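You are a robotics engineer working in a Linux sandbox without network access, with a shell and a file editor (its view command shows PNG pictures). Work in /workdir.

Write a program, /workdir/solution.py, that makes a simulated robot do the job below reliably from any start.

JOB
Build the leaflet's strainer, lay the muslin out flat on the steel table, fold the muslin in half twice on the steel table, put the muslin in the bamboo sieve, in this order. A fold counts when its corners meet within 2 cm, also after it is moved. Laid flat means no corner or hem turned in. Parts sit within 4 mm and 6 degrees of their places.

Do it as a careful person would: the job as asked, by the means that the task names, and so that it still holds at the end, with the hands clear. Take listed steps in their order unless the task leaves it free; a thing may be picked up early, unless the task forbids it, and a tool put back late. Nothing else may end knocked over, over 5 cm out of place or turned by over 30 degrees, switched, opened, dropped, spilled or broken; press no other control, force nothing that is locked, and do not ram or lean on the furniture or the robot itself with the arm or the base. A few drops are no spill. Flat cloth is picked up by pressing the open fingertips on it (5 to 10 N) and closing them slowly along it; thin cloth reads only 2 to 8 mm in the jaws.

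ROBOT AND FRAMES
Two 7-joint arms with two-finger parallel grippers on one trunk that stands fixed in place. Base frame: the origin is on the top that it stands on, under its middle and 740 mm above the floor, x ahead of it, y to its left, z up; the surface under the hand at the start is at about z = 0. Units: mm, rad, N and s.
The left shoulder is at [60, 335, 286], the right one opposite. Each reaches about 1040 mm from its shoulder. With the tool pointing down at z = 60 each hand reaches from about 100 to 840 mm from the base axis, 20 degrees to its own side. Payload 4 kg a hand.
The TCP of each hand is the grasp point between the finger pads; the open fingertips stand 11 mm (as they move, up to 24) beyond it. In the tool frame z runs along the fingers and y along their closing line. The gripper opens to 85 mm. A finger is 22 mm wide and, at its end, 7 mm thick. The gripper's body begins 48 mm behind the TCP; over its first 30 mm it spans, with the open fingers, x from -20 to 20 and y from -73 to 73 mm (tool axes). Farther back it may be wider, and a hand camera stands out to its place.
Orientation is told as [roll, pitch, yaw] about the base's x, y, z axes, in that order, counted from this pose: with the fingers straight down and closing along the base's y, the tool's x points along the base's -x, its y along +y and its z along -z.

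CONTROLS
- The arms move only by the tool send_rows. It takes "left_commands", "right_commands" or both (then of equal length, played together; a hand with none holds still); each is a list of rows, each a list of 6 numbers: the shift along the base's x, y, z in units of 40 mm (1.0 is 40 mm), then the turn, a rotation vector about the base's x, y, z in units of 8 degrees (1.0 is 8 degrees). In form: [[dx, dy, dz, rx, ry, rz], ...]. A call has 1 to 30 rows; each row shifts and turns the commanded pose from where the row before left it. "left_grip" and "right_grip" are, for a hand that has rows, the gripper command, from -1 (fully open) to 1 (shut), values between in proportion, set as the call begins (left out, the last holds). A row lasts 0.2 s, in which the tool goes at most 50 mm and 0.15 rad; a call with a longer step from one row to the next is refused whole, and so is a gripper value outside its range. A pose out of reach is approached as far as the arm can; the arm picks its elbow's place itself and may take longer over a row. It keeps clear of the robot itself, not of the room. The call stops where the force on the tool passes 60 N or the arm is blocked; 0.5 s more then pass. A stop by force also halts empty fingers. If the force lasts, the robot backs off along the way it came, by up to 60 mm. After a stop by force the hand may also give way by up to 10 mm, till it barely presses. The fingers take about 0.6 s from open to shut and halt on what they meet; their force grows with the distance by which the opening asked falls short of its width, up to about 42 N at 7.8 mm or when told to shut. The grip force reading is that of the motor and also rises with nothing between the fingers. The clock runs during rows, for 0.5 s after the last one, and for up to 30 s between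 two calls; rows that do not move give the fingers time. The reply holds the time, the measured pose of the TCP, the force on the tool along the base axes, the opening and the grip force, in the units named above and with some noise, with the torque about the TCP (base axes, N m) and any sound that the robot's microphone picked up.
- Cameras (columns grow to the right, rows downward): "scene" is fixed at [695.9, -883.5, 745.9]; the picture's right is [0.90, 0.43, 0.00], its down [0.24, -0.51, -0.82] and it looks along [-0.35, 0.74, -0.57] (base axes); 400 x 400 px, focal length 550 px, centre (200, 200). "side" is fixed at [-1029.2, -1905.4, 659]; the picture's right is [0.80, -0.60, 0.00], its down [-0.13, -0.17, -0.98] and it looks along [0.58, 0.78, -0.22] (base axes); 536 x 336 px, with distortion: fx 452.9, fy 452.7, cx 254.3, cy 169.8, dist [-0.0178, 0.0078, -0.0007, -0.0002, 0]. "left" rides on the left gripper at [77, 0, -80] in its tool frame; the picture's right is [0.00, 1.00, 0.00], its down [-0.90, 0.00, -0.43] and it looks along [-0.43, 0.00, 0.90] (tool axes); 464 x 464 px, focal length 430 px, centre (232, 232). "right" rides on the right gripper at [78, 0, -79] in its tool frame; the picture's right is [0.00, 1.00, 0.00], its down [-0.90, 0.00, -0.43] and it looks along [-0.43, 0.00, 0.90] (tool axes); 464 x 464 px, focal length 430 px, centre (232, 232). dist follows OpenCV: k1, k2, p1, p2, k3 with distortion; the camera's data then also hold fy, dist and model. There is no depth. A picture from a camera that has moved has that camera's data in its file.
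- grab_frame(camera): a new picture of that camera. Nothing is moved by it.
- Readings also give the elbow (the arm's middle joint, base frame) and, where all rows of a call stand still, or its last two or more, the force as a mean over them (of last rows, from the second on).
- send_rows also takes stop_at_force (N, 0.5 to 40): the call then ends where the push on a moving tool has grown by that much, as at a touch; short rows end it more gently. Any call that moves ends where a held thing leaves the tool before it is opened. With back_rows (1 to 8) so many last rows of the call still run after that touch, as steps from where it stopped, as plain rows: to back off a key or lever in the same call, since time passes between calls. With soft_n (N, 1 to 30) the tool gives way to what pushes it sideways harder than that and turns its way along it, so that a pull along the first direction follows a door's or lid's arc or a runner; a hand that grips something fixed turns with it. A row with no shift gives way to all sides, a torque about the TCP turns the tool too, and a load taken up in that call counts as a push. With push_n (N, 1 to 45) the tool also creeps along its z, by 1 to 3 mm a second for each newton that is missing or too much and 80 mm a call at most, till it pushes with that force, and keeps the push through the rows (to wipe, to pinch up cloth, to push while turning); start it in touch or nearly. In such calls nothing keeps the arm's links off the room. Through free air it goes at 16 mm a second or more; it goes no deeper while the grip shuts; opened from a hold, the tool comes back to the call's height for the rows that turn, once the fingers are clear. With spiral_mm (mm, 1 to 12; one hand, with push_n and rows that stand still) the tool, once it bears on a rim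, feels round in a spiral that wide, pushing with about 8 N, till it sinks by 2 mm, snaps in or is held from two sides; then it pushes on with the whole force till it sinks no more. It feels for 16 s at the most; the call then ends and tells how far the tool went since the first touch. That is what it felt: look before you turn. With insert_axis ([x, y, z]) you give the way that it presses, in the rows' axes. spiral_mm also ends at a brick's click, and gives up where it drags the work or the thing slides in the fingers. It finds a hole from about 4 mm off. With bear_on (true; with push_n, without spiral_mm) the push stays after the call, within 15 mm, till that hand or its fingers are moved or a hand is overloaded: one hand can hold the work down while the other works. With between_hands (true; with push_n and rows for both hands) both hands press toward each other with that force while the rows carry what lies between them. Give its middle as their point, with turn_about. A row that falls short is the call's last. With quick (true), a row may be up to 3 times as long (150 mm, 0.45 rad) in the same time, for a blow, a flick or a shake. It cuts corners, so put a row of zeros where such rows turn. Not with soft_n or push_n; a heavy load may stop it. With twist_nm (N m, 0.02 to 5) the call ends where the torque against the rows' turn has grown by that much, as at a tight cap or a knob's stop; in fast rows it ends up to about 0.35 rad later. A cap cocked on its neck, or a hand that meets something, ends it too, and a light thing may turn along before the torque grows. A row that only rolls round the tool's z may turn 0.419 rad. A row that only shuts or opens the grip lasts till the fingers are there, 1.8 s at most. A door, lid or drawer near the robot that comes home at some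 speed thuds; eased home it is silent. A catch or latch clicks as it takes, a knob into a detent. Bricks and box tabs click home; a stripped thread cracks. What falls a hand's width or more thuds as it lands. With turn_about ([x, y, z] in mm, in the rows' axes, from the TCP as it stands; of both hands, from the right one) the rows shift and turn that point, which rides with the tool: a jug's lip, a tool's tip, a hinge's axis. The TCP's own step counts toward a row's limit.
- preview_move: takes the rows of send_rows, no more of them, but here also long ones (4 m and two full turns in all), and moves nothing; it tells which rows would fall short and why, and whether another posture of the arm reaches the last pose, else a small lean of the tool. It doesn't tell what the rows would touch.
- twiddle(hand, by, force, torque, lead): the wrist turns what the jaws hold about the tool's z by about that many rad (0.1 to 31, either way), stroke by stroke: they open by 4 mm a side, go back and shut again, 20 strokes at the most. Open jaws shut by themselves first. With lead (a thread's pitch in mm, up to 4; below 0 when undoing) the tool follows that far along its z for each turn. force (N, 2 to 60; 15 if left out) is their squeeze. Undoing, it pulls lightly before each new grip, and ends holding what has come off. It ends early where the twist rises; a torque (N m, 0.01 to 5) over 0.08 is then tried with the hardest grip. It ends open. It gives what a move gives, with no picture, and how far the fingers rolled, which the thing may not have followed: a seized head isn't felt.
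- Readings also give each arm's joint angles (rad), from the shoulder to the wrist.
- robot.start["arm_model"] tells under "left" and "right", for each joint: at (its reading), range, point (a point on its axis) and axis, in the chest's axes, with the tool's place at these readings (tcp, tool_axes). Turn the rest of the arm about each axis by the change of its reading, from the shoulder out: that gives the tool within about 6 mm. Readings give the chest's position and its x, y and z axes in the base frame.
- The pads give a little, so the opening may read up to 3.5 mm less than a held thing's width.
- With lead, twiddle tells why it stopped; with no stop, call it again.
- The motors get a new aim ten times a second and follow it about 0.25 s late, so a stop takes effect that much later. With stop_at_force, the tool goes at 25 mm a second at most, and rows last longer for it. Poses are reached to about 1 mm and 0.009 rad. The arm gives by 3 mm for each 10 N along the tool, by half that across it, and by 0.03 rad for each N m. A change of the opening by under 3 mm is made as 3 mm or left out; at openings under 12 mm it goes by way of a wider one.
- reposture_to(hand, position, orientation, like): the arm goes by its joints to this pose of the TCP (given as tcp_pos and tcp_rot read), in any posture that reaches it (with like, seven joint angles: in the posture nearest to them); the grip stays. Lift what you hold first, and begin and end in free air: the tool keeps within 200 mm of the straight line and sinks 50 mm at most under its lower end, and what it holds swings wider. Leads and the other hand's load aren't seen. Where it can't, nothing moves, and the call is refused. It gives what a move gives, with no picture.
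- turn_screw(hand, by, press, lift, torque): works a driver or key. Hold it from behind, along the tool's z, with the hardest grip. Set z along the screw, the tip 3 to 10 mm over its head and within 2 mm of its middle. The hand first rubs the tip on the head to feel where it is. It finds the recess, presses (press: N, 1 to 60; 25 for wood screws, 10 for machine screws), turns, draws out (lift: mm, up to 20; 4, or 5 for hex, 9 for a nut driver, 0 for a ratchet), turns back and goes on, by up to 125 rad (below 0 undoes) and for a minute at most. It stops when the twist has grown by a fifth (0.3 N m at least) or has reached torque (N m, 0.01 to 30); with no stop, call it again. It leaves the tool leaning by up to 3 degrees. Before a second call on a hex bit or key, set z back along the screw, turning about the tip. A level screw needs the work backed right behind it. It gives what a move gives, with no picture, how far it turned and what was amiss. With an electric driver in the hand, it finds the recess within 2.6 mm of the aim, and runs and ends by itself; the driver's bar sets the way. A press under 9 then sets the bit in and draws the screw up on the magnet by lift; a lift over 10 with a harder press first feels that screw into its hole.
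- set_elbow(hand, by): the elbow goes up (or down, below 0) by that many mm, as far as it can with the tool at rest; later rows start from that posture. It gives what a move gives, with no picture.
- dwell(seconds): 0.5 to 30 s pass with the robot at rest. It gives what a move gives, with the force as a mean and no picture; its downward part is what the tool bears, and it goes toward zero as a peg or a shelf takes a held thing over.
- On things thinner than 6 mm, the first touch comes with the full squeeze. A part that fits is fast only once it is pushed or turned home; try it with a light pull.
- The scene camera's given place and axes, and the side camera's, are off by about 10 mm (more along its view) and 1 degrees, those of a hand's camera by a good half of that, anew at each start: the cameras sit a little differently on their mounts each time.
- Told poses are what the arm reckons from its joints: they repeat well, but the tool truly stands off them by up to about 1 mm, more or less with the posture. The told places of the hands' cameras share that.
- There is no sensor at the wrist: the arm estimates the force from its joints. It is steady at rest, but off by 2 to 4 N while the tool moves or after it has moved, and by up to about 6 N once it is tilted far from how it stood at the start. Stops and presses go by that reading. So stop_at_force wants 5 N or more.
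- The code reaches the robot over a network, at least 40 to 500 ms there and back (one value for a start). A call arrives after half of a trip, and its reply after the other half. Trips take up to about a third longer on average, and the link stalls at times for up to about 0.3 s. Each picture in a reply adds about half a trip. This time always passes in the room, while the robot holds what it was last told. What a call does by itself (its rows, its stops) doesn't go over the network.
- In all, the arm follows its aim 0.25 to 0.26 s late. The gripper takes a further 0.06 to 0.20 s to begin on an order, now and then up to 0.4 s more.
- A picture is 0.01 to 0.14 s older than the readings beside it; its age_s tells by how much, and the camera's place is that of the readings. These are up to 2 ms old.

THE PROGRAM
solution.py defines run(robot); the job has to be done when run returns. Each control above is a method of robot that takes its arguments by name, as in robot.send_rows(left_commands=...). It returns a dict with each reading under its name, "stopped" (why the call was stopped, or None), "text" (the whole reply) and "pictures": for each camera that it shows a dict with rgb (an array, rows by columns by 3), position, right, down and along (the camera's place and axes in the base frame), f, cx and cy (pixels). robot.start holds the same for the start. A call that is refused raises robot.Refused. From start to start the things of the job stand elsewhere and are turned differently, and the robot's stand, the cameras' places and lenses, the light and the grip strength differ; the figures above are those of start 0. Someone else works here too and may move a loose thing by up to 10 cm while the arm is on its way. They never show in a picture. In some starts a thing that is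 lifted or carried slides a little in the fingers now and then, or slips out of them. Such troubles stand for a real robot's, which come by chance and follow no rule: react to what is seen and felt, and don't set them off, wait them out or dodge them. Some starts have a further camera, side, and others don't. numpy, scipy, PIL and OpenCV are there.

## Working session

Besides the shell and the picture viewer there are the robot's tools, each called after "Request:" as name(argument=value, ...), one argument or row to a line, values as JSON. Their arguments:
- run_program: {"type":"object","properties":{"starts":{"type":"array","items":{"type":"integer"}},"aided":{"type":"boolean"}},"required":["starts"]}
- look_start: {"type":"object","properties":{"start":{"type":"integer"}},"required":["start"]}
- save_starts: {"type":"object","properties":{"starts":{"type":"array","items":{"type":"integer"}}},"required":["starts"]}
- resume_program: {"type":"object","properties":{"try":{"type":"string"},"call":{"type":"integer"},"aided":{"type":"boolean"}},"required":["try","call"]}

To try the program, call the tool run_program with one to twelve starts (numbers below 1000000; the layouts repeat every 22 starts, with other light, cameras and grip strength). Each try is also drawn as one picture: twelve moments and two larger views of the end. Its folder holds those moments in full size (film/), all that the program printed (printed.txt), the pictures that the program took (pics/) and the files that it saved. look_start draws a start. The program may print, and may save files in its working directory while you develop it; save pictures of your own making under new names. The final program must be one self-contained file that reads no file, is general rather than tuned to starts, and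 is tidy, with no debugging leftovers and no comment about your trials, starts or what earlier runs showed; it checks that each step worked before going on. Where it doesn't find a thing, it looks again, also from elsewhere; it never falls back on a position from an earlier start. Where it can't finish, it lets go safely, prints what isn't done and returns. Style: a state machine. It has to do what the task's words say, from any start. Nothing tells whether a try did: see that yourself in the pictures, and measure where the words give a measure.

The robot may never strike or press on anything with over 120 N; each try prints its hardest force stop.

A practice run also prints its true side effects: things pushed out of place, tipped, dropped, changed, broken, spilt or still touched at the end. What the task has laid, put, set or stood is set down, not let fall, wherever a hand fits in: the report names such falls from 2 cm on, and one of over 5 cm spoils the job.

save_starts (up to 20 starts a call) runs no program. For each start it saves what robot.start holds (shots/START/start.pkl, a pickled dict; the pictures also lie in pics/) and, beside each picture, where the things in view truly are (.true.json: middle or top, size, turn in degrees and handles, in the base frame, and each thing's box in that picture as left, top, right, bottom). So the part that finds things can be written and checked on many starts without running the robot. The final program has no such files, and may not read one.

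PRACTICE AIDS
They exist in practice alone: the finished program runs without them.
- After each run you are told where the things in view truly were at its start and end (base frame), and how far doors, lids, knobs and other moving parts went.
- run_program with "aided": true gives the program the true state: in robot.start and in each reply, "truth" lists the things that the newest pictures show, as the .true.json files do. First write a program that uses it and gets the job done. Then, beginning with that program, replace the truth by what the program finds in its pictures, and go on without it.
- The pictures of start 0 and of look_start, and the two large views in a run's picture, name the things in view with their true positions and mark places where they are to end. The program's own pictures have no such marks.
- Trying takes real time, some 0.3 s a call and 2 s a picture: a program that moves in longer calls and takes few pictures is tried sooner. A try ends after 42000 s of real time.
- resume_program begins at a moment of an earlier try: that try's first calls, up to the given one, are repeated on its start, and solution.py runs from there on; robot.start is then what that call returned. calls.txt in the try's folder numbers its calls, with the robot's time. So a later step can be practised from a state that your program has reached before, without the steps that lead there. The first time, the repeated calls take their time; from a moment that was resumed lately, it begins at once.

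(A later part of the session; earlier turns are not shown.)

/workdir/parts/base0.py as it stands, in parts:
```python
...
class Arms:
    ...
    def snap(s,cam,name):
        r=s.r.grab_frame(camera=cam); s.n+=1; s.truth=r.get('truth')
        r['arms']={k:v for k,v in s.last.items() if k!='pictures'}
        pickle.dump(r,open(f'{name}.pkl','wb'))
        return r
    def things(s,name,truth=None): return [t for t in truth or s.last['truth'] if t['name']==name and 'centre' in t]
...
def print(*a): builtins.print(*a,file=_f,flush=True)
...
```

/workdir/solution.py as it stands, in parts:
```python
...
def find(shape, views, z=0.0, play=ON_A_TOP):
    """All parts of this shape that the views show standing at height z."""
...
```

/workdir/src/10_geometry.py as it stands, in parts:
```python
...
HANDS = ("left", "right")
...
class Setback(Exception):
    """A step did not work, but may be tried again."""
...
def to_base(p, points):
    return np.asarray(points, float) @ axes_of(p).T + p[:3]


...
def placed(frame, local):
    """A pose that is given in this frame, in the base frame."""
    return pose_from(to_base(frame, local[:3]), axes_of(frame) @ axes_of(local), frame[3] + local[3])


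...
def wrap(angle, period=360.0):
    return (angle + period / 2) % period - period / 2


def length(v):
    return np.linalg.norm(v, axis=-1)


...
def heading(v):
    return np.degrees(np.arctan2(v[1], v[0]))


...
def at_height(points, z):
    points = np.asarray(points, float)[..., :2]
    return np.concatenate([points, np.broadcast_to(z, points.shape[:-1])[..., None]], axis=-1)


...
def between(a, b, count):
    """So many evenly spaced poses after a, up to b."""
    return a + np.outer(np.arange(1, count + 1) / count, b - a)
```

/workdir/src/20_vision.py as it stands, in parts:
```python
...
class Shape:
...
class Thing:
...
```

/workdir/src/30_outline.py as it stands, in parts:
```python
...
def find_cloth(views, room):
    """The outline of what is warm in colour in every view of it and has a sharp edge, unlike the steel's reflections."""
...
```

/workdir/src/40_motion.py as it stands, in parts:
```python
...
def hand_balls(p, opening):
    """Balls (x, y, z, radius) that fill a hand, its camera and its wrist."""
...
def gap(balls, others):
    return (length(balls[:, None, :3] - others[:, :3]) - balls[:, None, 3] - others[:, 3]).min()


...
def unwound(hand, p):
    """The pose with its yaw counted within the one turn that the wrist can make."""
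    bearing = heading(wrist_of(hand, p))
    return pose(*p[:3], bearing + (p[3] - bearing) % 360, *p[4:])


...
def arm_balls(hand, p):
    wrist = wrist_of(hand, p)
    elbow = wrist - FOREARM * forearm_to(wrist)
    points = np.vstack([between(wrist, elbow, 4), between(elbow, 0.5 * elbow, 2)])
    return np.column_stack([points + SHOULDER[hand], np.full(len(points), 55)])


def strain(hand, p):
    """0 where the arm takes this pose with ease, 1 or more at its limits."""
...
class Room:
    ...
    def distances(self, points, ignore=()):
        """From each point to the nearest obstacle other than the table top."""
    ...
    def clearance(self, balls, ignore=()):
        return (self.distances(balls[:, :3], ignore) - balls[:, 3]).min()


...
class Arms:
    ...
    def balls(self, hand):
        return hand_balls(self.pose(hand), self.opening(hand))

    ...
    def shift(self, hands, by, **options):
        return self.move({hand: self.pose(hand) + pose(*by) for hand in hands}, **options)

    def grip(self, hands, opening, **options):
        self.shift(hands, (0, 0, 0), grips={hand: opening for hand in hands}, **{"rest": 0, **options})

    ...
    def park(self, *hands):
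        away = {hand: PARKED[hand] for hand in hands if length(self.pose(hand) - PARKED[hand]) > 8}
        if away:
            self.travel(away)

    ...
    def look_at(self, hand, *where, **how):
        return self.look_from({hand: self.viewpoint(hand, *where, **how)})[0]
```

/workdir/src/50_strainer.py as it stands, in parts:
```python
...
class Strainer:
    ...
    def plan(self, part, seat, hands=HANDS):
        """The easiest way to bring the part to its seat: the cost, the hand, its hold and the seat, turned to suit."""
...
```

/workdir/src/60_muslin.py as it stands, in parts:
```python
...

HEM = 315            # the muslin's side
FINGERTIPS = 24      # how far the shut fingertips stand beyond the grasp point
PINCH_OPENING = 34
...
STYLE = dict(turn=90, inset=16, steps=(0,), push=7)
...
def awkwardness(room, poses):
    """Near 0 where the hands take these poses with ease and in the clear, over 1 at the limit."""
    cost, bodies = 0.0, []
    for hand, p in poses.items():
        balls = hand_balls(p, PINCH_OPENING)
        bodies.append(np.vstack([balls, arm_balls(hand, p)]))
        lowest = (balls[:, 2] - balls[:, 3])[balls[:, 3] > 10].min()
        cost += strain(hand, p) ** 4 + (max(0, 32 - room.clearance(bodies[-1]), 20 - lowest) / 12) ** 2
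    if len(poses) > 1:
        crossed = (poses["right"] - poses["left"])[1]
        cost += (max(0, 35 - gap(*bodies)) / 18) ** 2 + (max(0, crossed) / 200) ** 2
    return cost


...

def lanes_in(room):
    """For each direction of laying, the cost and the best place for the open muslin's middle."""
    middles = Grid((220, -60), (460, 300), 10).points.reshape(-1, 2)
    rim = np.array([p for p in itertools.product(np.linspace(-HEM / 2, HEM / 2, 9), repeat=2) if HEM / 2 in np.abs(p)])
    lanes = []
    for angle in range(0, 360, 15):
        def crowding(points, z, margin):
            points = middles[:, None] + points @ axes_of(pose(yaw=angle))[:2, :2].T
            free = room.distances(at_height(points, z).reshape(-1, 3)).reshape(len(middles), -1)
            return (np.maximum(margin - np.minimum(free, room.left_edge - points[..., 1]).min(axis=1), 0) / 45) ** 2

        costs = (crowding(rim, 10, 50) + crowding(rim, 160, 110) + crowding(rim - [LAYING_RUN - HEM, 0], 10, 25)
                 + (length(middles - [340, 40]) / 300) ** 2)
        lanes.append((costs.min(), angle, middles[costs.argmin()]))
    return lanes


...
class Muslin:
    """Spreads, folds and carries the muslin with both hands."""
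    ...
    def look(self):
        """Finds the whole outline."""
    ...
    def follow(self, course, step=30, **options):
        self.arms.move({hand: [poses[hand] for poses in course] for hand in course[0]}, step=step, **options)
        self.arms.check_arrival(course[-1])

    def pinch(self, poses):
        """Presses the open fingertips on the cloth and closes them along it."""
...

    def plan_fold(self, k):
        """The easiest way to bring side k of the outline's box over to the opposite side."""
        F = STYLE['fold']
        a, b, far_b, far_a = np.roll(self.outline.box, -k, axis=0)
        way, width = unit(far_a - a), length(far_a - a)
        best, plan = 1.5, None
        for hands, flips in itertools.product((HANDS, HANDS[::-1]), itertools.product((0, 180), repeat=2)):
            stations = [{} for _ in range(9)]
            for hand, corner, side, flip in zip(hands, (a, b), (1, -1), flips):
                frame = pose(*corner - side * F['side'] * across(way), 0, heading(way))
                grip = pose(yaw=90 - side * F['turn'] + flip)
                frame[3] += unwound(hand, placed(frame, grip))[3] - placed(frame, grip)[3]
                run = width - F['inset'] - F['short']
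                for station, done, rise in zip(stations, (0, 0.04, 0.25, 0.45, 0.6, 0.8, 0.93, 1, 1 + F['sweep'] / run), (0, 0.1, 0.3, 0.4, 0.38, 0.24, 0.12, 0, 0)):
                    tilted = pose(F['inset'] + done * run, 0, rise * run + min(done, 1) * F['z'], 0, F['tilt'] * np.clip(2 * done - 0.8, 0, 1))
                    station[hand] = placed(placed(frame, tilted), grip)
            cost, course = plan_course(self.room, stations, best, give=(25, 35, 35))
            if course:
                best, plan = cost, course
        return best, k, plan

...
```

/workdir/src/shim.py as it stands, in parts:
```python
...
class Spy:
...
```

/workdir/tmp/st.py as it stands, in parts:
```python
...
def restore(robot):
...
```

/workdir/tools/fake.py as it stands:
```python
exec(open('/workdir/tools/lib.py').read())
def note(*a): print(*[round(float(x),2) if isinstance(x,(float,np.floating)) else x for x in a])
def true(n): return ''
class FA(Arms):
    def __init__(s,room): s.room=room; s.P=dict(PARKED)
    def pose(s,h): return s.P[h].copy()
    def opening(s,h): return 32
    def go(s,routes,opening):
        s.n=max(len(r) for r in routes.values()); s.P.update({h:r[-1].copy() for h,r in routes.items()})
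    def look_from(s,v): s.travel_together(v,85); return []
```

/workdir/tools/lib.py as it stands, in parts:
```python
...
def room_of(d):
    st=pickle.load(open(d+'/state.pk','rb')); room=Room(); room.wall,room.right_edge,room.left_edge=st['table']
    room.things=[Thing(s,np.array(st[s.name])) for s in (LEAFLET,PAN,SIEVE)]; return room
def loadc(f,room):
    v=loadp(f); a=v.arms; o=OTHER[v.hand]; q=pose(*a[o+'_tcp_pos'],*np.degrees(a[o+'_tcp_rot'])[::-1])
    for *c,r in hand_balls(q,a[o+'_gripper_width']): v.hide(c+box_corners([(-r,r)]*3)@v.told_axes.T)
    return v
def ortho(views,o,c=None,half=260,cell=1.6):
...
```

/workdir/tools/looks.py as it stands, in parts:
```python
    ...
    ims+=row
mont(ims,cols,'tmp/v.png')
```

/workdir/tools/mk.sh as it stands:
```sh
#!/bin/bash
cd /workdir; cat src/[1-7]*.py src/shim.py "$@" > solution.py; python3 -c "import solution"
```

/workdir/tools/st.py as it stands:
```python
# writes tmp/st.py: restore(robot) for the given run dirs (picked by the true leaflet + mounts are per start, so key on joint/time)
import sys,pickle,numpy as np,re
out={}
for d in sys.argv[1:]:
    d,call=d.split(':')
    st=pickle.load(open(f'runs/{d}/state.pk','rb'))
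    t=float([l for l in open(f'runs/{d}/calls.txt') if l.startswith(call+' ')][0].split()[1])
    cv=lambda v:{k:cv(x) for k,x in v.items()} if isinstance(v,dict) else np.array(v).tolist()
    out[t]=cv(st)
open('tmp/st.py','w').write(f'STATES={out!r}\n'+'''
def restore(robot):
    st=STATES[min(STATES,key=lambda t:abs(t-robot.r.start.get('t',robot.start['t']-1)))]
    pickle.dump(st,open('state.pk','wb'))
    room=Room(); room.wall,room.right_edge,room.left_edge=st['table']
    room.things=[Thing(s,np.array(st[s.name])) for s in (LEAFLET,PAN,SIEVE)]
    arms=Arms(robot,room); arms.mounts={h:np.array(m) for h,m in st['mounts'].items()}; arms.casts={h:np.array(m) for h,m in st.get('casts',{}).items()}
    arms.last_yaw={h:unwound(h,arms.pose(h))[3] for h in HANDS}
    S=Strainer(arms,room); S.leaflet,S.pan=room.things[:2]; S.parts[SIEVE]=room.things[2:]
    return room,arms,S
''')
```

```bash
cd /workdir && cat > tmp/t.py <<'E'
exec(open('/workdir/tools/fake.py').read())
d='runs/016_start14'; room=room_of(d)
M=Muslin(FA(room),room)
V=[loadc(f'{d}/p04{i}.pkl',room) for i in (1,2)]
M.outline=o=find_cloth(V,room); print(o.box)
STYLE['fold']=dict(turn=0,side=16,inset=14,short=18,z=10,tilt=25,sweep=35,open=24)
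pc=plan_course
def plan_course(room,st,limit,give):
    c,course=pc(room,st,np.inf,give)
    w=max(course,key=lambda P:awkwardness(room,P)); i=[P is w for P in course].index(True)
    B=[np.vstack([hand_balls(p,34),arm_balls(h,p)]) for h,p in w.items()]
    print(round(c,2),i,w,[round(strain(h,p),2) for h,p in w.items()],[round(room.clearance(b)) for b in B],round(gap(*B)))
    return np.inf,None
for k in (1,3): M.plan_fold(k)
cv2.imwrite('tmp/v.png',cv2.cvtColor(np.hstack([ortho(V,o,cell=1.12)[:464],V[0].rgb.astype(np.uint8),V[1].rgb.astype(np.uint8)]),cv2.COLOR_RGB2BGR))
E
python3 tmp/t.py
```

```text
[[ 299.8 -125.3]
 [ 524.1  103.4]
 [ 411.8  213.5]
 [ 187.5  -15.2]]
3.62 3 {'left': array([409.9,  14.2, 145.3, 294.6,  -7. ,   2.5]), 'right': array([315.8, 108.7, 146.5, 301.6, -28. ,   2.5])} [np.float64(0.56), 0.0] [77, 45] 7
14.53 0 {'left': array([505. , 102.6,  25.2, 315.6,   7. ,   0. ]), 'right': array([413.4, 192.3,  24. , 135.6,   0. ,   0. ])} [np.float64(0.81), 0.0] [8, 74] -22
3.39 6 {'left': array([312.2, -93.6,  69.2, 156.6,   0. , -18. ]), 'right': array([214.5,  -5.3,  71.3, 336.6, -21. ,  25. ])} [0.0, np.float64(1.02)] [33, 19] 30
3.19 8 {'left': array([ 277.2, -125.2,   34.4,  149.6,    0. ,    3. ]), 'right': array([180. , -40.8,  35.3, 107.6,   0. , -18. ])} [0.0, np.float64(0.66)] [26, 23] 29
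2.67 0 {'right': array([502.9, 104.6,  24. , 315.6,   0. ,   0. ]), 'left': array([407.3, 198.4,  26.3, 315.6, -21. ,   0. ])} [0.0, np.float64(0.53)] [24, 62] 10
13.9 0 {'right': array([505. , 102.6,  25.2, 315.6,   7. ,   0. ]), 'left': array([413.4, 192.3,  24. , 135.6,   0. ,   0. ])} [0.0, 0.0] [8, 59] -22
2.68 0 {'right': array([498.7, 108.7,  25.9, 135.6,  14. ,   0. ]), 'left': array([407.3, 198.4,  26.3, 315.6, -21. ,   0. ])} [0.0, np.float64(0.53)] [30, 62] 11
16.01 0 {'right': array([500.8, 106.7,  25.2, 135.6,   7. ,   0. ]), 'left': array([413.4, 192.3,  24. , 135.6,   0. ,   0. ])} [0.0, 0.0] [13, 59] -31
1.87 0 {'left': array([202.6, -10.4,  26.3, 135.6,  21. ,   0. ]), 'right': array([ 300.3, -106.2,   25.2,  135.6,   -7. ,    0. ])} [np.float64(0.52), 0.0] [51, 21] 25
10.05 0 {'left': array([206.7, -14.4,  25.2, 135.6,   7. ,   0. ]), 'right': array([ 298.2, -104.1,   24. ,  315.6,    0. ,    0. ])} [0.0, 0.0] [63, 51] -22
2.22 7 {'left': array([398.9, 185.1,  37.4, -30.4, -21. ,  24. ]), 'right': array([500.5, 109.7,  36.4, 156.6,   7. ,  18. ])} [np.float64(0.75), np.float64(0.64)] [56, 52] 32
13.6 0 {'left': array([210.9, -18.4,  25.2, -44.4,   7. ,   0. ]), 'right': array([ 298.2, -104.1,   24. ,  315.6,    0. ,    0. ])} [np.float64(0.65), 0.0] [53, 51] -31
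2.24 0 {'right': array([202.6, -10.4,  26.3, 135.6,  21. ,   0. ]), 'left': array([ 300.3, -106.2,   25.2,  135.6,   -7. ,    0. ])} [np.float64(0.04), 0.0] [22, 21] 25
10.59 0 {'right': array([206.7, -14.4,  25.2, 135.6,   7. ,   0. ]), 'left': array([ 298.2, -104.1,   24. ,  -44.4,    0. ,    0. ])} [0.0, np.float64(0.76)] [60, 42] -22
1.76 0 {'right': array([202.6, -10.4,  26.3, 315.6, -21. ,   0. ]), 'left': array([ 298.2, -104.1,   24. ,  135.6,    0. ,    0. ])} [np.float64(0.04), 0.0] [22, 32] 21
2.67 0 {'right': array([204.6, -12.3,  25.9, 315.6, -14. ,   0. ]), 'left': array([ 302.4, -108.2,   25.9,  -44.4,   14. ,    0. ])} [0.0, np.float64(0.84)] [36, 30] 19
```

View /workdir/tmp/v.png

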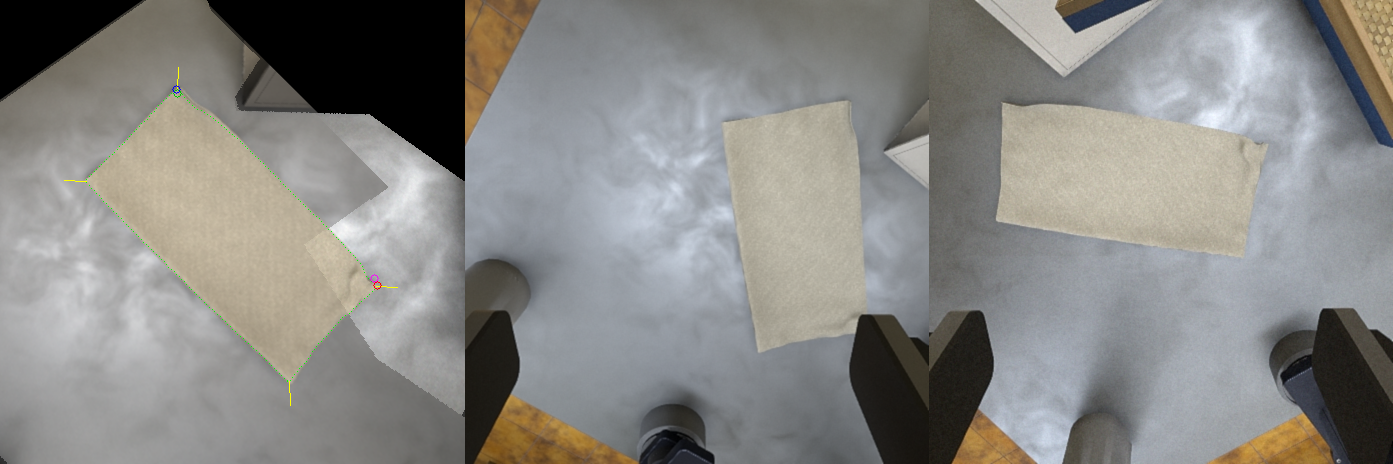

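```bash
cd /workdir && for d in runs/013_*; do echo "== $d"; grep -n -E "SETBACK|left the tool|slid|BUILT|pinched|stretch" $d/log.txt | sed -E 's/np.float64//g' | cut -c1-130 | awk '/stretch/{s=$0;next} /pinched/{p++; if(s)print "   ",s; s=""; print; next} {if(s)print "   ",s; s=""; print}' | sed -E 's/ r[0-9]+\]/]/; s/^ *[0-9]+://' | grep -B2 -E "left the tool|BUILT" | grep -v "SETBACK\|^--"; done | cut -c1-150 | head -120
```

```text
== runs/013_start0
[107 t264] BUILT
[184 t461] stretch True 280.97 3.25 3.55 [2.0, 1.6]
[198 t501] pinched [2.0, 7.2]
[202 t510]    ! send_rows ['stopped in row 7 (right hand): the held thing left the tool; the commanded pose is now the mea
== runs/013_start1
[41 t111]    ! send_rows ['heard: thud', 'stopped in row 21 (left hand): the held thing left the tool; the commanded pose 
[171 t399] BUILT
[219 t526] pinched [6.5, 2.0]
[224 t539] stretch True 305.08 1.15 5.4 [2.0, 6.5]
[241 t594]    ! send_rows ['stopped in row 3 (left hand): the held thing left the tool; the commanded pose is now the meas
[265 t649] pinched [2.8, 1.5]
[269 t657]    ! send_rows ['stopped in row 8 (left hand): the held thing left the tool; the commanded pose is now the mea
== runs/013_start10
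[113 t262] BUILT
[176 t397] pinched [2.0, 0.9]
[183 t408] stretch True 285.29 4.2 5.0 [0.9, 2.0]
[197 t438]    ! send_rows ['stopped in row 3 (left hand): the held thing left the tool; the commanded pose is now the meas
== runs/013_start11
[108 t285] BUILT
== runs/013_start14
[108 t239] BUILT
== runs/013_start16
[67 t168]    ! send_rows ['stopped in row 26 (left hand): the held thing left the tool; the commanded pose is now the meas
[89 t213]    ! send_rows ['stopped in row 5 (left hand): the held thing left the tool; the commanded pose is now the measu
[173 t394] BUILT
== runs/013_start17
[108 t260] BUILT
[161 t396] stretch True 279.19 0.25 4.45 [1.5, 2.3]
[173 t426] pinched [0.8, 1.9]
[177 t434]    ! send_rows ['stopped in row 7 (left hand): the held thing left the tool; the commanded pose is now the meas
== runs/013_start20
[113 t259] BUILT
[163 t376] stretch True 260.65 -2.25 1.5 [1.5, 2.7]
[177 t408] pinched [2.7, 1.5]
[181 t414]    ! send_rows ['stopped in row 4 (left hand): the held thing left the tool; the commanded pose is now the meas
[219 t498] pinched [2.0, 1.5]
[226 t508] stretch True 285.26 4.8 5.25 [2.0, 1.5]
[239 t541]    ! send_rows ['stopped in row 3 (left hand): the held thing left the tool; the commanded pose is now the mea
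== runs/013_start3
[128 t313] BUILT
[141 t349] stretch True 272.79 -0.3 3.0 [1.8, 2.1]
[155 t390] pinched [2.1, 2.1]
[159 t397]    ! send_rows ['stopped in row 5 (right hand): the held thing left the tool; the commanded pose is now the mea
== runs/013_start9
[109 t263] BUILT
[136 t337] pinched [3.6, 2.1]
[140 t347] stretch False 327.9 2.55 4.1 [2.1, 2.7]
[142 t349]    ! send_rows ['stopped in row 3 (right hand): the held thing left the tool; the commanded pose is now the mea
[223 t523] stretch True 281.84 1.95 4.45 [1.7, 1.7]
[235 t550] pinched [1.7, 2.1]
[239 t558]    ! send_rows ['stopped in row 7 (left hand): the held thing left the tool; the commanded pose is now the mea
```

```bash
cd /workdir && for d in runs/013_*; do echo "== $d"; python3 - $d <<'E'
import sys,re,numpy as np
L=open(sys.argv[1]+'/log.txt').read().split('\n')
out=None
for l in L:
    if 'STYLE' in l or "'inset'" in l: st=l[l.find('{'):][:60]
    if 'PAIR' in l and 'None' not in l:
        v=[np.array(x.split(),float) for x in re.findall(r'\[([-\d\. ]+)\]',l)[:2]]
        if out: print(out)
        out=f"{l.split(']')[0]}] d={np.linalg.norm(v[0]-v[1]):.0f} {st} "
    if out:
        if 'pinched' in l: out+=l.split('pinched')[1]
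        if 'left the tool' in l and '!' in l: out+=' SLIP '+l[l.find('row '):][:20]
print(out)
E
done; sed -n '/^def run/,$p' runs/013_start0/solution.py; grep -h "left the tool" runs/013_start0/log.txt | head -2
```

```text
== runs/013_start0
[110 t269 r297] d=234 {'turn': 90, 'inset': 22, 'steps': (0,), 'push': 7, 'snap':   [1.6, 1.6]
[126 t308 r428] d=265 {'turn': 0, 'inset': 22, 'steps': (0,), 'push': 7, 'snap': 1  [0.0, 2.0]
[139 t345 r523] d=261 {'turn': 0, 'inset': 22, 'steps': (24, 14, 0), 'push': 7, 's  [0.0, 2.9]
[153 t391 r653] d=261 {'turn': 90, 'inset': 12, 'steps': (0,), 'push': 7, 'snap':   [1.6, 2.0]
[170 t433 r768] d=305 {'turn': 0, 'inset': 12, 'steps': (24, 14, 0), 'push': 7, 's  [2.0, 1.6]
[191 t473 r885] d=295 {'turn': 90, 'inset': 12, 'steps': (24, 14, 0), 'push': 7, '  [2.0, 7.2] SLIP row 7 (right hand): 
[210 t520 r1005] d=174 {'turn': 0, 'inset': 12, 'steps': (0,), 'push': 7, 'snap': 1 
== runs/013_start1
[174 t404 r435] d=147 {'turn': 90, 'inset': 12, 'steps': (24, 14, 0), 'push': 7, '  [2.0, 1.5]
[199 t476 r664] d=260 {'turn': 90, 'inset': 12, 'steps': (0,), 'push': 7, 'snap':   [2.0, 0.0]
[211 t501 r711] d=294 {'turn': 0, 'inset': 12, 'steps': (24, 14, 0), 'push': 7, 's  [6.5, 2.0]
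[233 t562 r855] d=308 {'turn': 90, 'inset': 12, 'steps': (24, 14, 0), 'push': 7, '  SLIP row 3 (left hand): t
[247 t606 r926] d=277 {'turn': 0, 'inset': 12, 'steps': (0,), 'push': 7, 'snap': 1  [2.0, 0.0]
[259 t626 r963] d=302 {'turn': 90, 'inset': 22, 'steps': (0,), 'push': 7, 'snap':   [2.8, 1.5] SLIP row 8 (left hand): t
== runs/013_start10
[116 t267 r304] d=170 {'turn': 0, 'inset': 22, 'steps': (0,), 'push': 7, 'snap': 1  [1.1, 1.5]
[136 t320 r452] d=303 {'turn': 90, 'inset': 22, 'steps': (24, 14, 0), 'push': 7, '  [0.0, 2.0]
[152 t350 r505] d=293 {'turn': 90, 'inset': 22, 'steps': (0,), 'push': 7, 'snap':   [1.5, 2.0]
[171 t384 r617] d=311 {'turn': 0, 'inset': 22, 'steps': (0,), 'push': 7, 'snap': 1  [2.0, 0.9]
[190 t419 r739] d=301 {'turn': 90, 'inset': 22, 'steps': (24, 14, 0), 'push': 7, '  SLIP row 3 (left hand): t
[202 t444 r805] d=294 {'turn': 90, 'inset': 12, 'steps': (24, 14, 0), 'push': 7, '  [2.0, 2.0]
[222 t492 r938] d=287 {'turn': 90, 'inset': 22, 'steps': (0,), 'push': 7, 'snap':   [2.0, 1.5]
== runs/013_start11
[111 t290 r322] d=167 {'turn': 90, 'inset': 12, 'steps': (0,), 'push': 7, 'snap':   [2.2, 1.4]
[129 t354 r512] d=219 {'turn': 0, 'inset': 22, 'steps': (24, 14, 0), 'push': 7, 's  [2.9, 2.2]
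[150 t413 r718] d=227 {'turn': 0, 'inset': 12, 'steps': (24, 14, 0), 'push': 7, 's  [2.5, 2.5]
[170 t467 r901] d=230 {'turn': 90, 'inset': 12, 'steps': (0,), 'push': 7, 'snap':   [1.4, 2.2]
[187 t506 r1013] d=286 {'turn': 0, 'inset': 12, 'steps': (24, 14, 0), 'push': 7, 's  [2.2, 1.4]
[208 t547 r1129] d=302 {'turn': 90, 'inset': 12, 'steps': (0,), 'push': 7, 'snap':   [1.4, 1.4]
== runs/013_start14
[111 t243 r286] d=200 {'turn': 0, 'inset': 12, 'steps': (0,), 'push': 7, 'snap': 1  [1.6, 1.6]
[127 t278 r412] d=303 {'turn': 0, 'inset': 22, 'steps': (24, 14, 0), 'push': 7, 's  [1.9, 1.9]
[148 t326 r578] d=299 {'turn': 90, 'inset': 12, 'steps': (0,), 'push': 7, 'snap':   [1.9, 1.1]
== runs/013_start16
[176 t399 r410] d=201 {'turn': 90, 'inset': 22, 'steps': (0,), 'push': 7, 'snap':   [2.2, 1.5]
[193 t445 r620] d=223 {'turn': 0, 'inset': 22, 'steps': (24, 14, 0), 'push': 7, 's  [3.3, 3.3]
[211 t496 r799] d=256 {'turn': 0, 'inset': 12, 'steps': (24, 14, 0), 'push': 7, 's  [3.0, 1.9]
[229 t545 r979] d=291 {'turn': 90, 'inset': 12, 'steps': (0,), 'push': 7, 'snap':   [2.2, 1.5]
[246 t580 r1094] d=279 {'turn': 0, 'inset': 22, 'steps': (24, 14, 0), 'push': 7, 's  [2.2, 2.2]
[265 t631 r1279] d=302 {'turn': 0, 'inset': 12, 'steps': (0,), 'push': 7, 'snap': 1  [2.2, 1.5]
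[283 t672 r1377] d=302 {'turn': 90, 'inset': 22, 'steps': (24, 14, 0), 'push': 7, '  [1.5, 1.5]
== runs/013_start17
[111 t265 r301] d=156 {'turn': 90, 'inset': 22, 'steps': (24, 14, 0), 'push': 7, ' 
[111 t265 r303] d=192 {'turn': 90, 'inset': 22, 'steps': (24, 14, 0), 'push': 7, '  [4.2, 2.3]
[130 t321 r512] d=308 {'turn': 90, 'inset': 22, 'steps': (0,), 'push': 7, 'snap':   [1.9, 1.5]
[150 t366 r635] d=281 {'turn': 0, 'inset': 12, 'steps': (24, 14, 0), 'push': 7, 's  [1.5, 2.3]
[168 t410 r778] d=300 {'turn': 0, 'inset': 12, 'steps': (0,), 'push': 7, 'snap': 1  [0.8, 1.9] SLIP row 7 (left hand): t
[188 t450 r849] d=132 {'turn': 0, 'inset': 12, 'steps': (24, 14, 0), 'push': 7, 's  [3.4, 1.9]
[206 t494 r1049] d=282 {'turn': 0, 'inset': 12, 'steps': (24, 14, 0), 'push': 7, 's  [1.9, 1.9]
[225 t534 r1146] d=300 {'turn': 90, 'inset': 12, 'steps': (0,), 'push': 7, 'snap':  
[225 t534 r1151] d=272 {'turn': 90, 'inset': 12, 'steps': (0,), 'push': 7, 'snap':  
[225 t534 r1153] d=287 {'turn': 90, 'inset': 12, 'steps': (0,), 'push': 7, 'snap':   [1.5, 1.9]
== runs/013_start20
[116 t264 r276] d=171 {'turn': 0, 'inset': 22, 'steps': (24, 14, 0), 'push': 7, 's  [1.5, 4.1]
[134 t313 r493] d=238 {'turn': 90, 'inset': 12, 'steps': (24, 14, 0), 'push': 7, '  [1.5, 1.5]
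[152 t349 r634] d=263 {'turn': 90, 'inset': 22, 'steps': (24, 14, 0), 'push': 7, '  [3.2, 2.4]
[170 t391 r801] d=308 {'turn': 90, 'inset': 22, 'steps': (24, 14, 0), 'push': 7, '  [2.7, 1.5] SLIP row 4 (left hand): t
[192 t425 r899] d=148 {'turn': 90, 'inset': 12, 'steps': (24, 14, 0), 'push': 7, '  [3.6, 1.5]
[211 t480 r1045] d=304 {'turn': 90, 'inset': 12, 'steps': (24, 14, 0), 'push': 7, '  [2.0, 1.5]
[234 t525 r1145] d=274 {'turn': 0, 'inset': 12, 'steps': (0,), 'push': 7, 'snap': 1  SLIP row 3 (left hand): t
== runs/013_start3
[131 t318 r335] d=191 {'turn': 90, 'inset': 12, 'steps': (0,), 'push': 7, 'snap':   [1.8, 2.1]
[150 t372 r487] d=301 {'turn': 0, 'inset': 22, 'steps': (0,), 'push': 7, 'snap': 1  [2.1, 2.1] SLIP row 5 (right hand): 
[167 t408 r596] d=144 {'turn': 0, 'inset': 22, 'steps': (24, 14, 0), 'push': 7, 's 
[178 t448 r633] d=188 {'turn': 0, 'inset': 22, 'steps': (24, 14, 0), 'push': 7, 's  [0.0, 8.0]
[195 t487 r727] d=188 {'turn': 0, 'inset': 22, 'steps': (24, 14, 0), 'push': 7, 's  [8.0, 0.0]
[215 t529 r808] d=216 {'turn': 90, 'inset': 22, 'steps': (0,), 'push': 7, 'snap':   [0.0, 0.0]
[230 t556 r845] d=221 {'turn': 90, 'inset': 22, 'steps': (24, 14, 0), 'push': 7, '  [0.0, 0.0]
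== runs/013_start9
[112 t268 r295] d=190 {'turn': 0, 'inset': 22, 'steps': (24, 14, 0), 'push': 7, 's  [2.3, 2.1]
[131 t319 r515] d=269 {'turn': 0, 'inset': 22, 'steps': (0,), 'push': 7, 'snap': 1  [3.6, 2.1] SLIP row 3 (right hand): 
[153 t362 r641] d=158 {'turn': 90, 'inset': 22, 'steps': (24, 14, 0), 'push': 7, '  [1.7, 2.1]
[171 t407 r797] d=307 {'turn': 0, 'inset': 12, 'steps': (24, 14, 0), 'push': 7, 's  [1.7, 1.7]
[192 t455 r902] d=298 {'turn': 90, 'inset': 22, 'steps': (0,), 'push': 7, 'snap':   [2.3, 2.1]
[209 t492 r1013] d=297 {'turn': 90, 'inset': 22, 'steps': (24, 14, 0), 'push': 7, '  [1.7, 1.7]
[230 t535 r1123] d=290 {'turn': 0, 'inset': 22, 'steps': (0,), 'push': 7, 'snap': 1  [1.7, 2.1] SLIP row 7 (left hand): t
def run(robot):
  try:
    room,arms,S=build(Spy(robot)); STYLE['snap']=1
    M=Muslin(arms,room); rng=np.random.default_rng(int(Spy.t*100))
    for it in range(7):
        try:
            o=M.look()
            if true('muslin')[0][2]>0.96: break
            STYLE.update(turn=int(rng.choice([0,90])),steps=[(0,),(24,14,0)][rng.integers(2)],inset=int(rng.choice([12,22]))); note('STYLE',STYLE)
            M.spread()
        except Setback as e:
            note('SETBACK',e); M.let_go(HANDS)
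    else: M.look()
  except Exception as e: note(traceback.format_exc()); print('EXC',e)
[202 t510 r986]    ! send_rows ['stopped in row 7 (right hand): the held thing left the tool; the commanded pose is now the measured one']
[202 t510 r986] SETBACK stopped in row 7 (right hand): the held thing left the tool; the commanded pose is now the measured one
```

```bash
cd /workdir && cp src/60_muslin.py tmp/60_old.py && python3 - <<'E'
s=open('src/60_muslin.py').read()
a=s.index('def lanes_in'); 
s=s[:a]+'''# Which hand takes the left end of a line of cloth, and how each is turned to it.
TWO_HANDED = list(itertools.product((HANDS, HANDS[::-1]), itertools.product((90, 270), repeat=2)))


def plan_line(room, lines, limit=3.0, holds=TWO_HANDED, **options):
    """The easiest way to hold a line of cloth by its ends and take it through these places: cost, hold and course.

    Each place is the pose of the line's middle, with the line along its y, and the line's length.
    """
    best = np.inf, None, None
    for hold in holds:
        stations = [{} for _ in lines]
        for side, hand, yaw in zip((1, -1), *hold):
            tips = [placed(middle, pose(0, side * span / 2, 0, yaw)) for middle, span in lines]
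            for station, tip in zip(stations, tips):
                station[hand] = tip + unwound(hand, tips[0]) - tips[0]
        cost, course = plan_course(room, stations, min(limit, best[0]), **options)
        if course:
            best = cost, hold, course
    return best


def side_of(box, k):
    """The pose of the middle of a box's side, facing inwards, that side's length and the box's depth."""
    a, b, _, far = np.roll(box, -k, axis=0)
    return pose(*(a + b) / 2, 0, heading(far - a)), length(b - a), length(far - a)


def folding(box, k, F):
    """The way of side k of the box over to the opposite side, and on past it."""
    side, width, depth = side_of(box, k)
    run = depth - F['inset'] - F['short']
    arc = ((0, 0), (0.04, 0.1), (0.25, 0.3), (0.45, 0.4), (0.6, 0.38), (0.8, 0.24), (0.93, 0.12), (1, 0), (1 + F['sweep'] / run, 0))
    return [(placed(side, pose(F['inset'] + done * run, 0, rise * run + min(done, 1) * F['z'], 0, F['tilt'] * np.clip(2 * done - 0.8, 0, 1))),
             width - 2 * F['side'] - F['slack'] * (rise > 0)) for done, rise in arc]


def stowing(box, k, sieve, turn, F):
    """The way of side k of the folded muslin up and into the sieve, where it trails the rest behind it."""
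    side, width, depth = side_of(box, k)
    floor = pose(*sieve[:2], sieve[2] + 4, side[3] + wrap(sieve[3] + turn - side[3]))
    end = F['inset'] - depth / 2
    lift = [placed(side, pose(F['inset'] + ahead, 0, z)) for ahead, z in ((0, 0), (8, 45), (70, 130), (110, 190))]
    lay = [placed(floor, pose(end + behind, 0, z, 0, -tilt)) for behind, z, tilt in
           ((150, 225, 0), (150, 140, 0), (75, 95, 0), (22, 42, F['tilt'] / 2), (0, F['z'], F['tilt']))]
    carry = between(lift[-1], lay[0], 4)[:-1]
    carry[:, 2] = lay[0][2]
    return [(p, width - 2 * F['side'] - F['slack'] * (p[2] > 0)) for p in lift + list(carry) + lay]


'''+s[a:]
a=s.index('    def plan_fold')
s=s[:a]+'''    def snap(self, name):
        if STYLE.get('snap'): [self.arms.look(h) for h in HANDS]; note(name, true('muslin'))

    def fold(self, sides, F):
        plans = {k: plan_line(self.room, folding(self.outline.box, k, F), give=(25, 35, 35)) for k in sides}
        k = min(plans, key=lambda k: plans[k][0])
        cost, hold, course = plans[k]
        note('FOLD', cost, k, hold, self.outline.box[k], F, course and course[-2])
        if course is None:
            raise Setback("the muslin's corners are out of reach")
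        self.pinch(course[0])
        self.follow(course[1:-1], step=18)
        self.snap('down')
        self.arms.grip(HANDS, F['open'])
        self.follow(course[-1:], step=8)
        self.arms.shift(HANDS, (0, 0, 60), step=20)
        self.snap('up')
        self.open_side = side_of(self.outline.box, k + 2)[0]

    def stow(self, sieve, F):
        box = self.outline.box
        k = min(range(4), key=lambda k: abs(wrap(side_of(box, k)[0][3] - self.open_side[3])))
        plans = [plan_line(self.room, stowing(box, k, sieve.pose, turn, F), give=(25, 35, 35), limit=F['limit']) for turn in range(0, 360, 90)]
        cost, hold, course = min(plans, key=lambda plan: plan[0])
        note('STOW', [p[0] for p in plans], hold, course and course[-1])
        if course is None:
            raise Setback("the folded muslin is out of reach")
        self.pinch(course[0])
        self.follow(course[1:-4], step=25)
        self.arms.robot.grab_frame(camera='scene'); note('hanging', true('muslin'))
        self.follow(course[-4:], step=15)
        self.snap('down')
        self.arms.grip(HANDS, F['open'])
        self.arms.shift(HANDS, (0, 0, 90), step=15)
        self.snap('up')
'''
open('src/60_muslin.py','w').write(s)
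E
cat > tmp/t.py <<'E'
exec(open('/workdir/tools/fake.py').read())
d='runs/016_start14'; room=room_of(d)
sv=room.things[2]
TRAY=Shape("sieve",(((-108,108),(99,108),(0,42)),((-108,108),(-108,-99),(0,42)),((99,108),(-108,108),(0,42)),((-108,-99),(-108,108),(0,42))),90)
room.things=[room.things[0],Thing(TRAY,sv.pose)]
F=dict(side=16,inset=14,z=10,tilt=10,slack=4)
for c,a in (((410,105),45),((300,-10),45),((330,100),0)):
  box=to_base(pose(*c,0,a),[[-79,-79,0],[79,-79,0],[79,79,0],[-79,79,0]])[:,:2]
  for k in range(4):
    t=time.time(); print(c,side_of(box,k)[0][3],[round(plan_line(room,stowing(box,k,sv.pose,turn,F),give=(25,35,35),limit=6)[0],2) for turn in range(0,360,90)],time.time()-t)
E
python3 tmp/t.py
```

```text
(410, 105) 135.0 [inf, inf, np.float64(5.38), inf] 6.653655052185059
(410, 105) -135.0 [np.float64(5.64), inf, inf, inf] 6.894129753112793
(410, 105) -45.00000000000001 [np.float64(5.85), inf, np.float64(5.38), inf] 6.210918426513672
(410, 105) 45.0 [np.float64(5.34), np.float64(4.8), inf, inf] 7.010110139846802
(300, -10) 135.0 [inf, np.float64(4.27), inf, inf] 5.372581720352173
(300, -10) -135.0 [np.float64(5.33), inf, np.float64(5.88), inf] 8.807854175567627
(300, -10) -45.00000000000001 [np.float64(5.85), inf, np.float64(5.87), inf] 10.675334453582764
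(300, -10) 45.0 [np.float64(5.71), np.float64(4.74), np.float64(5.85), inf] 10.834908962249756
(330, 100) 90.0 [inf, np.float64(4.74), np.float64(5.88), inf] 7.953428506851196
(330, 100) 180.0 [np.float64(5.71), inf, np.float64(5.88), inf] 5.5849387645721436
(330, 100) -90.0 [inf, inf, np.float64(5.88), inf] 5.67219352722168
(330, 100) 0.0 [np.float64(5.34), np.float64(4.8), inf, inf] 3.5215747356414795
```

```bash
cd /workdir && cat >> tmp/t.py <<'E'
E
python3 - <<'E'
s=open('/workdir/tmp/t.py').read()
s=s[:s.index('for c,a in')]+'''
box=to_base(pose(330,100,0,0),[[-79,-79,0],[79,-79,0],[79,79,0],[-79,79,0]])[:,:2]
for k,turn in ((1,180),(3,0),(0,90),(2,270)):
    c,hold,course=plan_line(room,stowing(box,k,sv.pose,turn,F),give=(25,35,35),limit=30); print(k,turn,c,hold)
    for w in course:
        B=[np.vstack([hand_balls(p,34),arm_balls(h,p)]) for h,p in w.items()]
        if awkwardness(room,w)>0.4: print('  ',round(awkwardness(room,w),2),*w.values(),*[round(strain(h,p),2) for h,p in w.items()],[round(room.clearance(b)) for b in B],round(gap(*B)))
'''
open('/workdir/tmp/t.py','w').write(s)
E
python3 tmp/t.py
```

```text
1 180 5.878633051588471 (('right', 'left'), (90, 270))
   4.29 [ 394.5 -387.4  125.1  256.6   28.    18. ] [ 393.1 -248.2  125.1  104.6   28.   -18. ] 0.35 0.0 [14, 14] 37
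3 0 5.337666202425016 (('left', 'right'), (270, 90))
   3.47 [ 284.6 -252.9  125.   256.6  -21.   -25. ] [ 283.4 -381.4  124.8  118.6  -14.    18. ] 0.0 0.0 [17, 16] 33
0 90 4.74434773993902 (('left', 'right'), (270, 90))
   2.62 [ 275.5 -368.5  123.2   -6.4  -14.   -39. ] [ 401.6 -373.6  124.8  208.6  -14.    18. ] 0.0 0.0 [22, 16] 34
2 270 8.576425459832205 (('right', 'left'), (90, 90))
   0.51 [ 405.1 -298.5  340.   332.4   28.    14. ] [ 273.9 -283.2  339.    -6.6   -7.   -14. ] 0.83 0.0 [89, 58] 31
   0.44 [ 406.9 -402.8  339.3  332.6   14.    -7. ] [ 278.1 -387.8  336.9   -6.4   -7.   -42. ] 0.72 0.0 [92, 61] 28
   0.74 [ 412.1 -266.8  156.6  360.6   35.   -19. ] [ 279.7 -265.5  155.8    0.6    7.   -26. ] 0.75 0.0 [28, 25] 33
   6.13 [ 407.7 -260.9  124.9  339.6   28.    11. ] [ 280.  -257.4  122.7   42.6   -0.    11. ] 0.78 0.51 [13, 13] 20
```

```bash
cd /workdir && python3 - <<'E'
s=open('src/60_muslin.py').read()
old=s[s.index("        balls = hand_balls(p, PINCH_OPENING)\n        bodies"):s.index("    if len(poses) > 1:")]
new='''        balls = np.vstack([hand_balls(p, PINCH_OPENING), arm_balls(hand, p)])
        radii = balls[:, 3]
        free = np.minimum(room.distances(balls[:, :3]), np.where(radii > 10, balls[:, 2], np.inf)) - radii
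        cost += strain(hand, p) ** 4 + 7 * max(0, 1 - (free / np.clip(1.3 * radii - 5, 12, 32)).min()) ** 2
        bodies.append(balls)
'''
s=s.replace(old,new)
s=s.replace('''HEM = 315 ''','''SIEVE_WALLS = Shape("sieve", tuple(box for wall in ((99, 108), (-108, -99))
                                  for box in ((wall, (-108, 108), (0, 42)), ((-108, 108), wall, (0, 42)))), 90)
HEM = 315 ''')
open('src/60_muslin.py','w').write(s)
E
python3 tmp/t.py; python3 tools/st.py 016_start14:188; cat > tmp/r.py <<'E'
def run(robot):
  try:
    room,arms,S=restore(Spy(robot)); STYLE['snap']=1
    sieve=room.things[2]; room.things[2]=Thing(SIEVE_WALLS,sieve.pose)
    M=Muslin(arms,room); M.place=np.array([356,46.])
    M.look()
    M.fold((1,3),dict(side=16,inset=12,short=20,z=10,tilt=25,sweep=35,open=24,slack=2)); M.look()
    M.stow(sieve,dict(side=16,inset=12,z=12,tilt=10,slack=3,open=26,limit=4))
    arms.park('left'); arms.look_at('right',at_height(sieve.pose,90),370,[270],[0]); note(true('muslin'),true('sieve')); arms.park(*HANDS)
  except Exception as e: note(traceback.format_exc()); print('EXC',e)
E
tools/mk.sh tmp/st.py tmp/r.py
```

```text
1 180 1.3198762194869893 (('right', 'left'), (270, 90))
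   0.5 [ 398.4 -383.2  124.6   76.6  -14.   -11. ] [ 397.3 -249.   124.9  277.6  -21.    11. ] 0.0 0.63 [10, 10] 56
3 0 1.413899492698892 (('left', 'right'), (270, 90))
0 90 1.9827660794924804 (('left', 'right'), (270, 90))
   0.5 [ 275.7 -375.2  124.8  -20.4  -14.   -18. ] [ 402.  -379.9  123.2  208.6   -7.     4. ] 0.0 0.0 [14, 9] 27
2 270 4.384022629130531 (('right', 'left'), (90, 90))
   0.51 [ 405.1 -298.5  340.   332.4   28.    14. ] [ 273.9 -283.2  339.    -6.6   -7.   -14. ] 0.83 0.0 [89, 58] 31
   0.44 [ 406.9 -402.8  339.3  332.6   14.    -7. ] [ 278.1 -387.8  336.9   -6.4   -7.   -42. ] 0.72 0.0 [92, 61] 28
   3.02 [ 404.3 -260.7  124.9  332.6   21.    11. ] [ 272.7 -251.2  123.8   21.6   -7.   -10. ] 0.55 0.0 [14, 4] 33
```

Request:
resume_program(
  try="016_start14",
  call=188,
  aided=true,
)

```text
start 14: the program ran to its end; ended at 439 s after 12 calls; force stops 1, the hardest at 70 N; side effects: muslin is still touched; picture: runs/017_start14/film.png
truly, at the start (base frame, mm): sieve batten middle [436.0, 286.0, 13.0], turned -112.0 degrees; sieve batten middle [594.0, 298.0, 13.0], turned 58.0 degrees; bamboo sieve middle [229.0, 214.0, 21.0], turned -89.0 degrees; muslin middle [296.0, -33.0, 15.0], its own corners [[411.0, -34.0, 1.0], [353.0, 38.0, 2.0], [229.0, -60.0, 5.0], [232.0, -128.0, 1.0]], 23% lying open; steel table top [320.0, -4.0, 0.0], turned 90.0 degrees; bamboo sieve top [229.0, 214.0, 4.0], turned 91.0 degrees; strainer leaflet middle [590.0, -178.0, 133.0], turned -91.0 degrees; blue syrup pan middle [340.0, -320.0, 38.0], turned 0.0 degrees; light switch rocker middle [735.0, 200.0, 453.0], turned to 7.0 degrees (shut -7.0, open 7.0)
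truly, at the end (base frame, mm): sieve batten middle [340.0, -375.0, 79.0], turned -180.0 degrees; sieve batten middle [341.0, -265.0, 79.0], turned 0.0 degrees; bamboo sieve middle [339.0, -319.0, 104.0], turned -90.0 degrees; muslin middle [396.0, 98.0, 7.0], its own corners [[478.0, 106.0, 11.0], [499.0, 99.0, 0.0], [505.0, 99.0, 12.0], [492.0, 104.0, 18.0]], 26% lying open; steel table top [320.0, -4.0, 0.0], turned 90.0 degrees; bamboo sieve top [339.0, -319.0, 87.0], turned -180.0 degrees; strainer leaflet middle [590.0, -178.0, 133.0], turned -91.0 degrees; tiffin leaflet middle [459.0, 208.0, -327.0], turned -90.0 degrees
truly, parts that move: light switch rocker turns from -7 (shut) to 7 (open) degrees: 7 at the start, 7 to 7 on the way, 7 at the end
EXC stopped in row 27 (left hand): the force on the tool passed its limit at 70 N (the readings are from after the stop) (hand on the other arm); the commanded pose is now the measured one
```

```bash
cd /workdir && cut -c1-400 runs/017_start14/log.txt; ls runs/017_start14/film
```

```text
[2 t418 r150]    ! reposture_to []
[4 t418 r151] LOOK 2 48631 [321.5 158.1] [355.7  46.8] [([[298, -117, 4], [513, 107, 4], [517, 108, 16], [305, -113, 12]], 16.0, 0.5)]
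[4 t418 r153] FOLD 1.13 3 (('left', 'right'), (90, 270)) [185.4 -13.2] {'side': 16, 'inset': 12, 'short': 20, 'z': 10, 'tilt': 25, 'sweep': 35, 'open': 24, 'slack': 2} {'left': array([417.3, 202.1,  34.9, 142. ,   7. ,  39. ]), 'right': array([498.2,  98.8,  34.4, 322. ,   0. ,   3. ])}
[7 t430 r166] pressed [(array([201.3, -11.1,  26.4, 135.1,  20.9,   0. ]), array([-0.7,  1.3,  1.3])), (array([ 299.5, -109.4,   26.4,  314.9,   20.8,    0.1]), array([ 0.4, -1.3,  6. ]))]
[9 t433 r184] pinched [2.4, 1.6]
[11 t433 r186] held [([[301, -111, 14], [504, 93, 5], [507, 93, 17], [301, -112, 28]], 31.0, 0.48)]
[12 t439 r219]    ! send_rows ['stops so far: 1, the hardest at 70 N', 'stopped in row 27 (left hand): the force on the tool passed its limit at 70 N (the readings are from after the stop) (hand on the other arm); the commanded pose is now the measured one']
[12 t439 r219] Traceback (most recent call last):  File "solution.py", line 1393, in run    M.fold((1,3),dict(side=16,inset=12,short=20,z=10,tilt=25,sweep=35,open=24,slack=2)); M.look()    ~~~~~~^^^^^^^^^^^^^^^^^^^^^^^^^^^^^^^^^^^^^^^^^^^^^^^^^^^^^^^^^^^^^^^^^^^^^^^^^^^^^  File "solution.py", line 1325, in fold    self.follow(course[1:-1], step=18)    ~~~~~~~~~~~^^^^^^^^^^^^^^^^^^^^^^^  File "solu
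00_321s.png
01_321s.png
02_341s.png
03_341s.png
04_367s.png
05_367s.png
06_392s.png
07_392s.png
08_419s.png
09_419s.png
10_439s.png
11_439s.png
```

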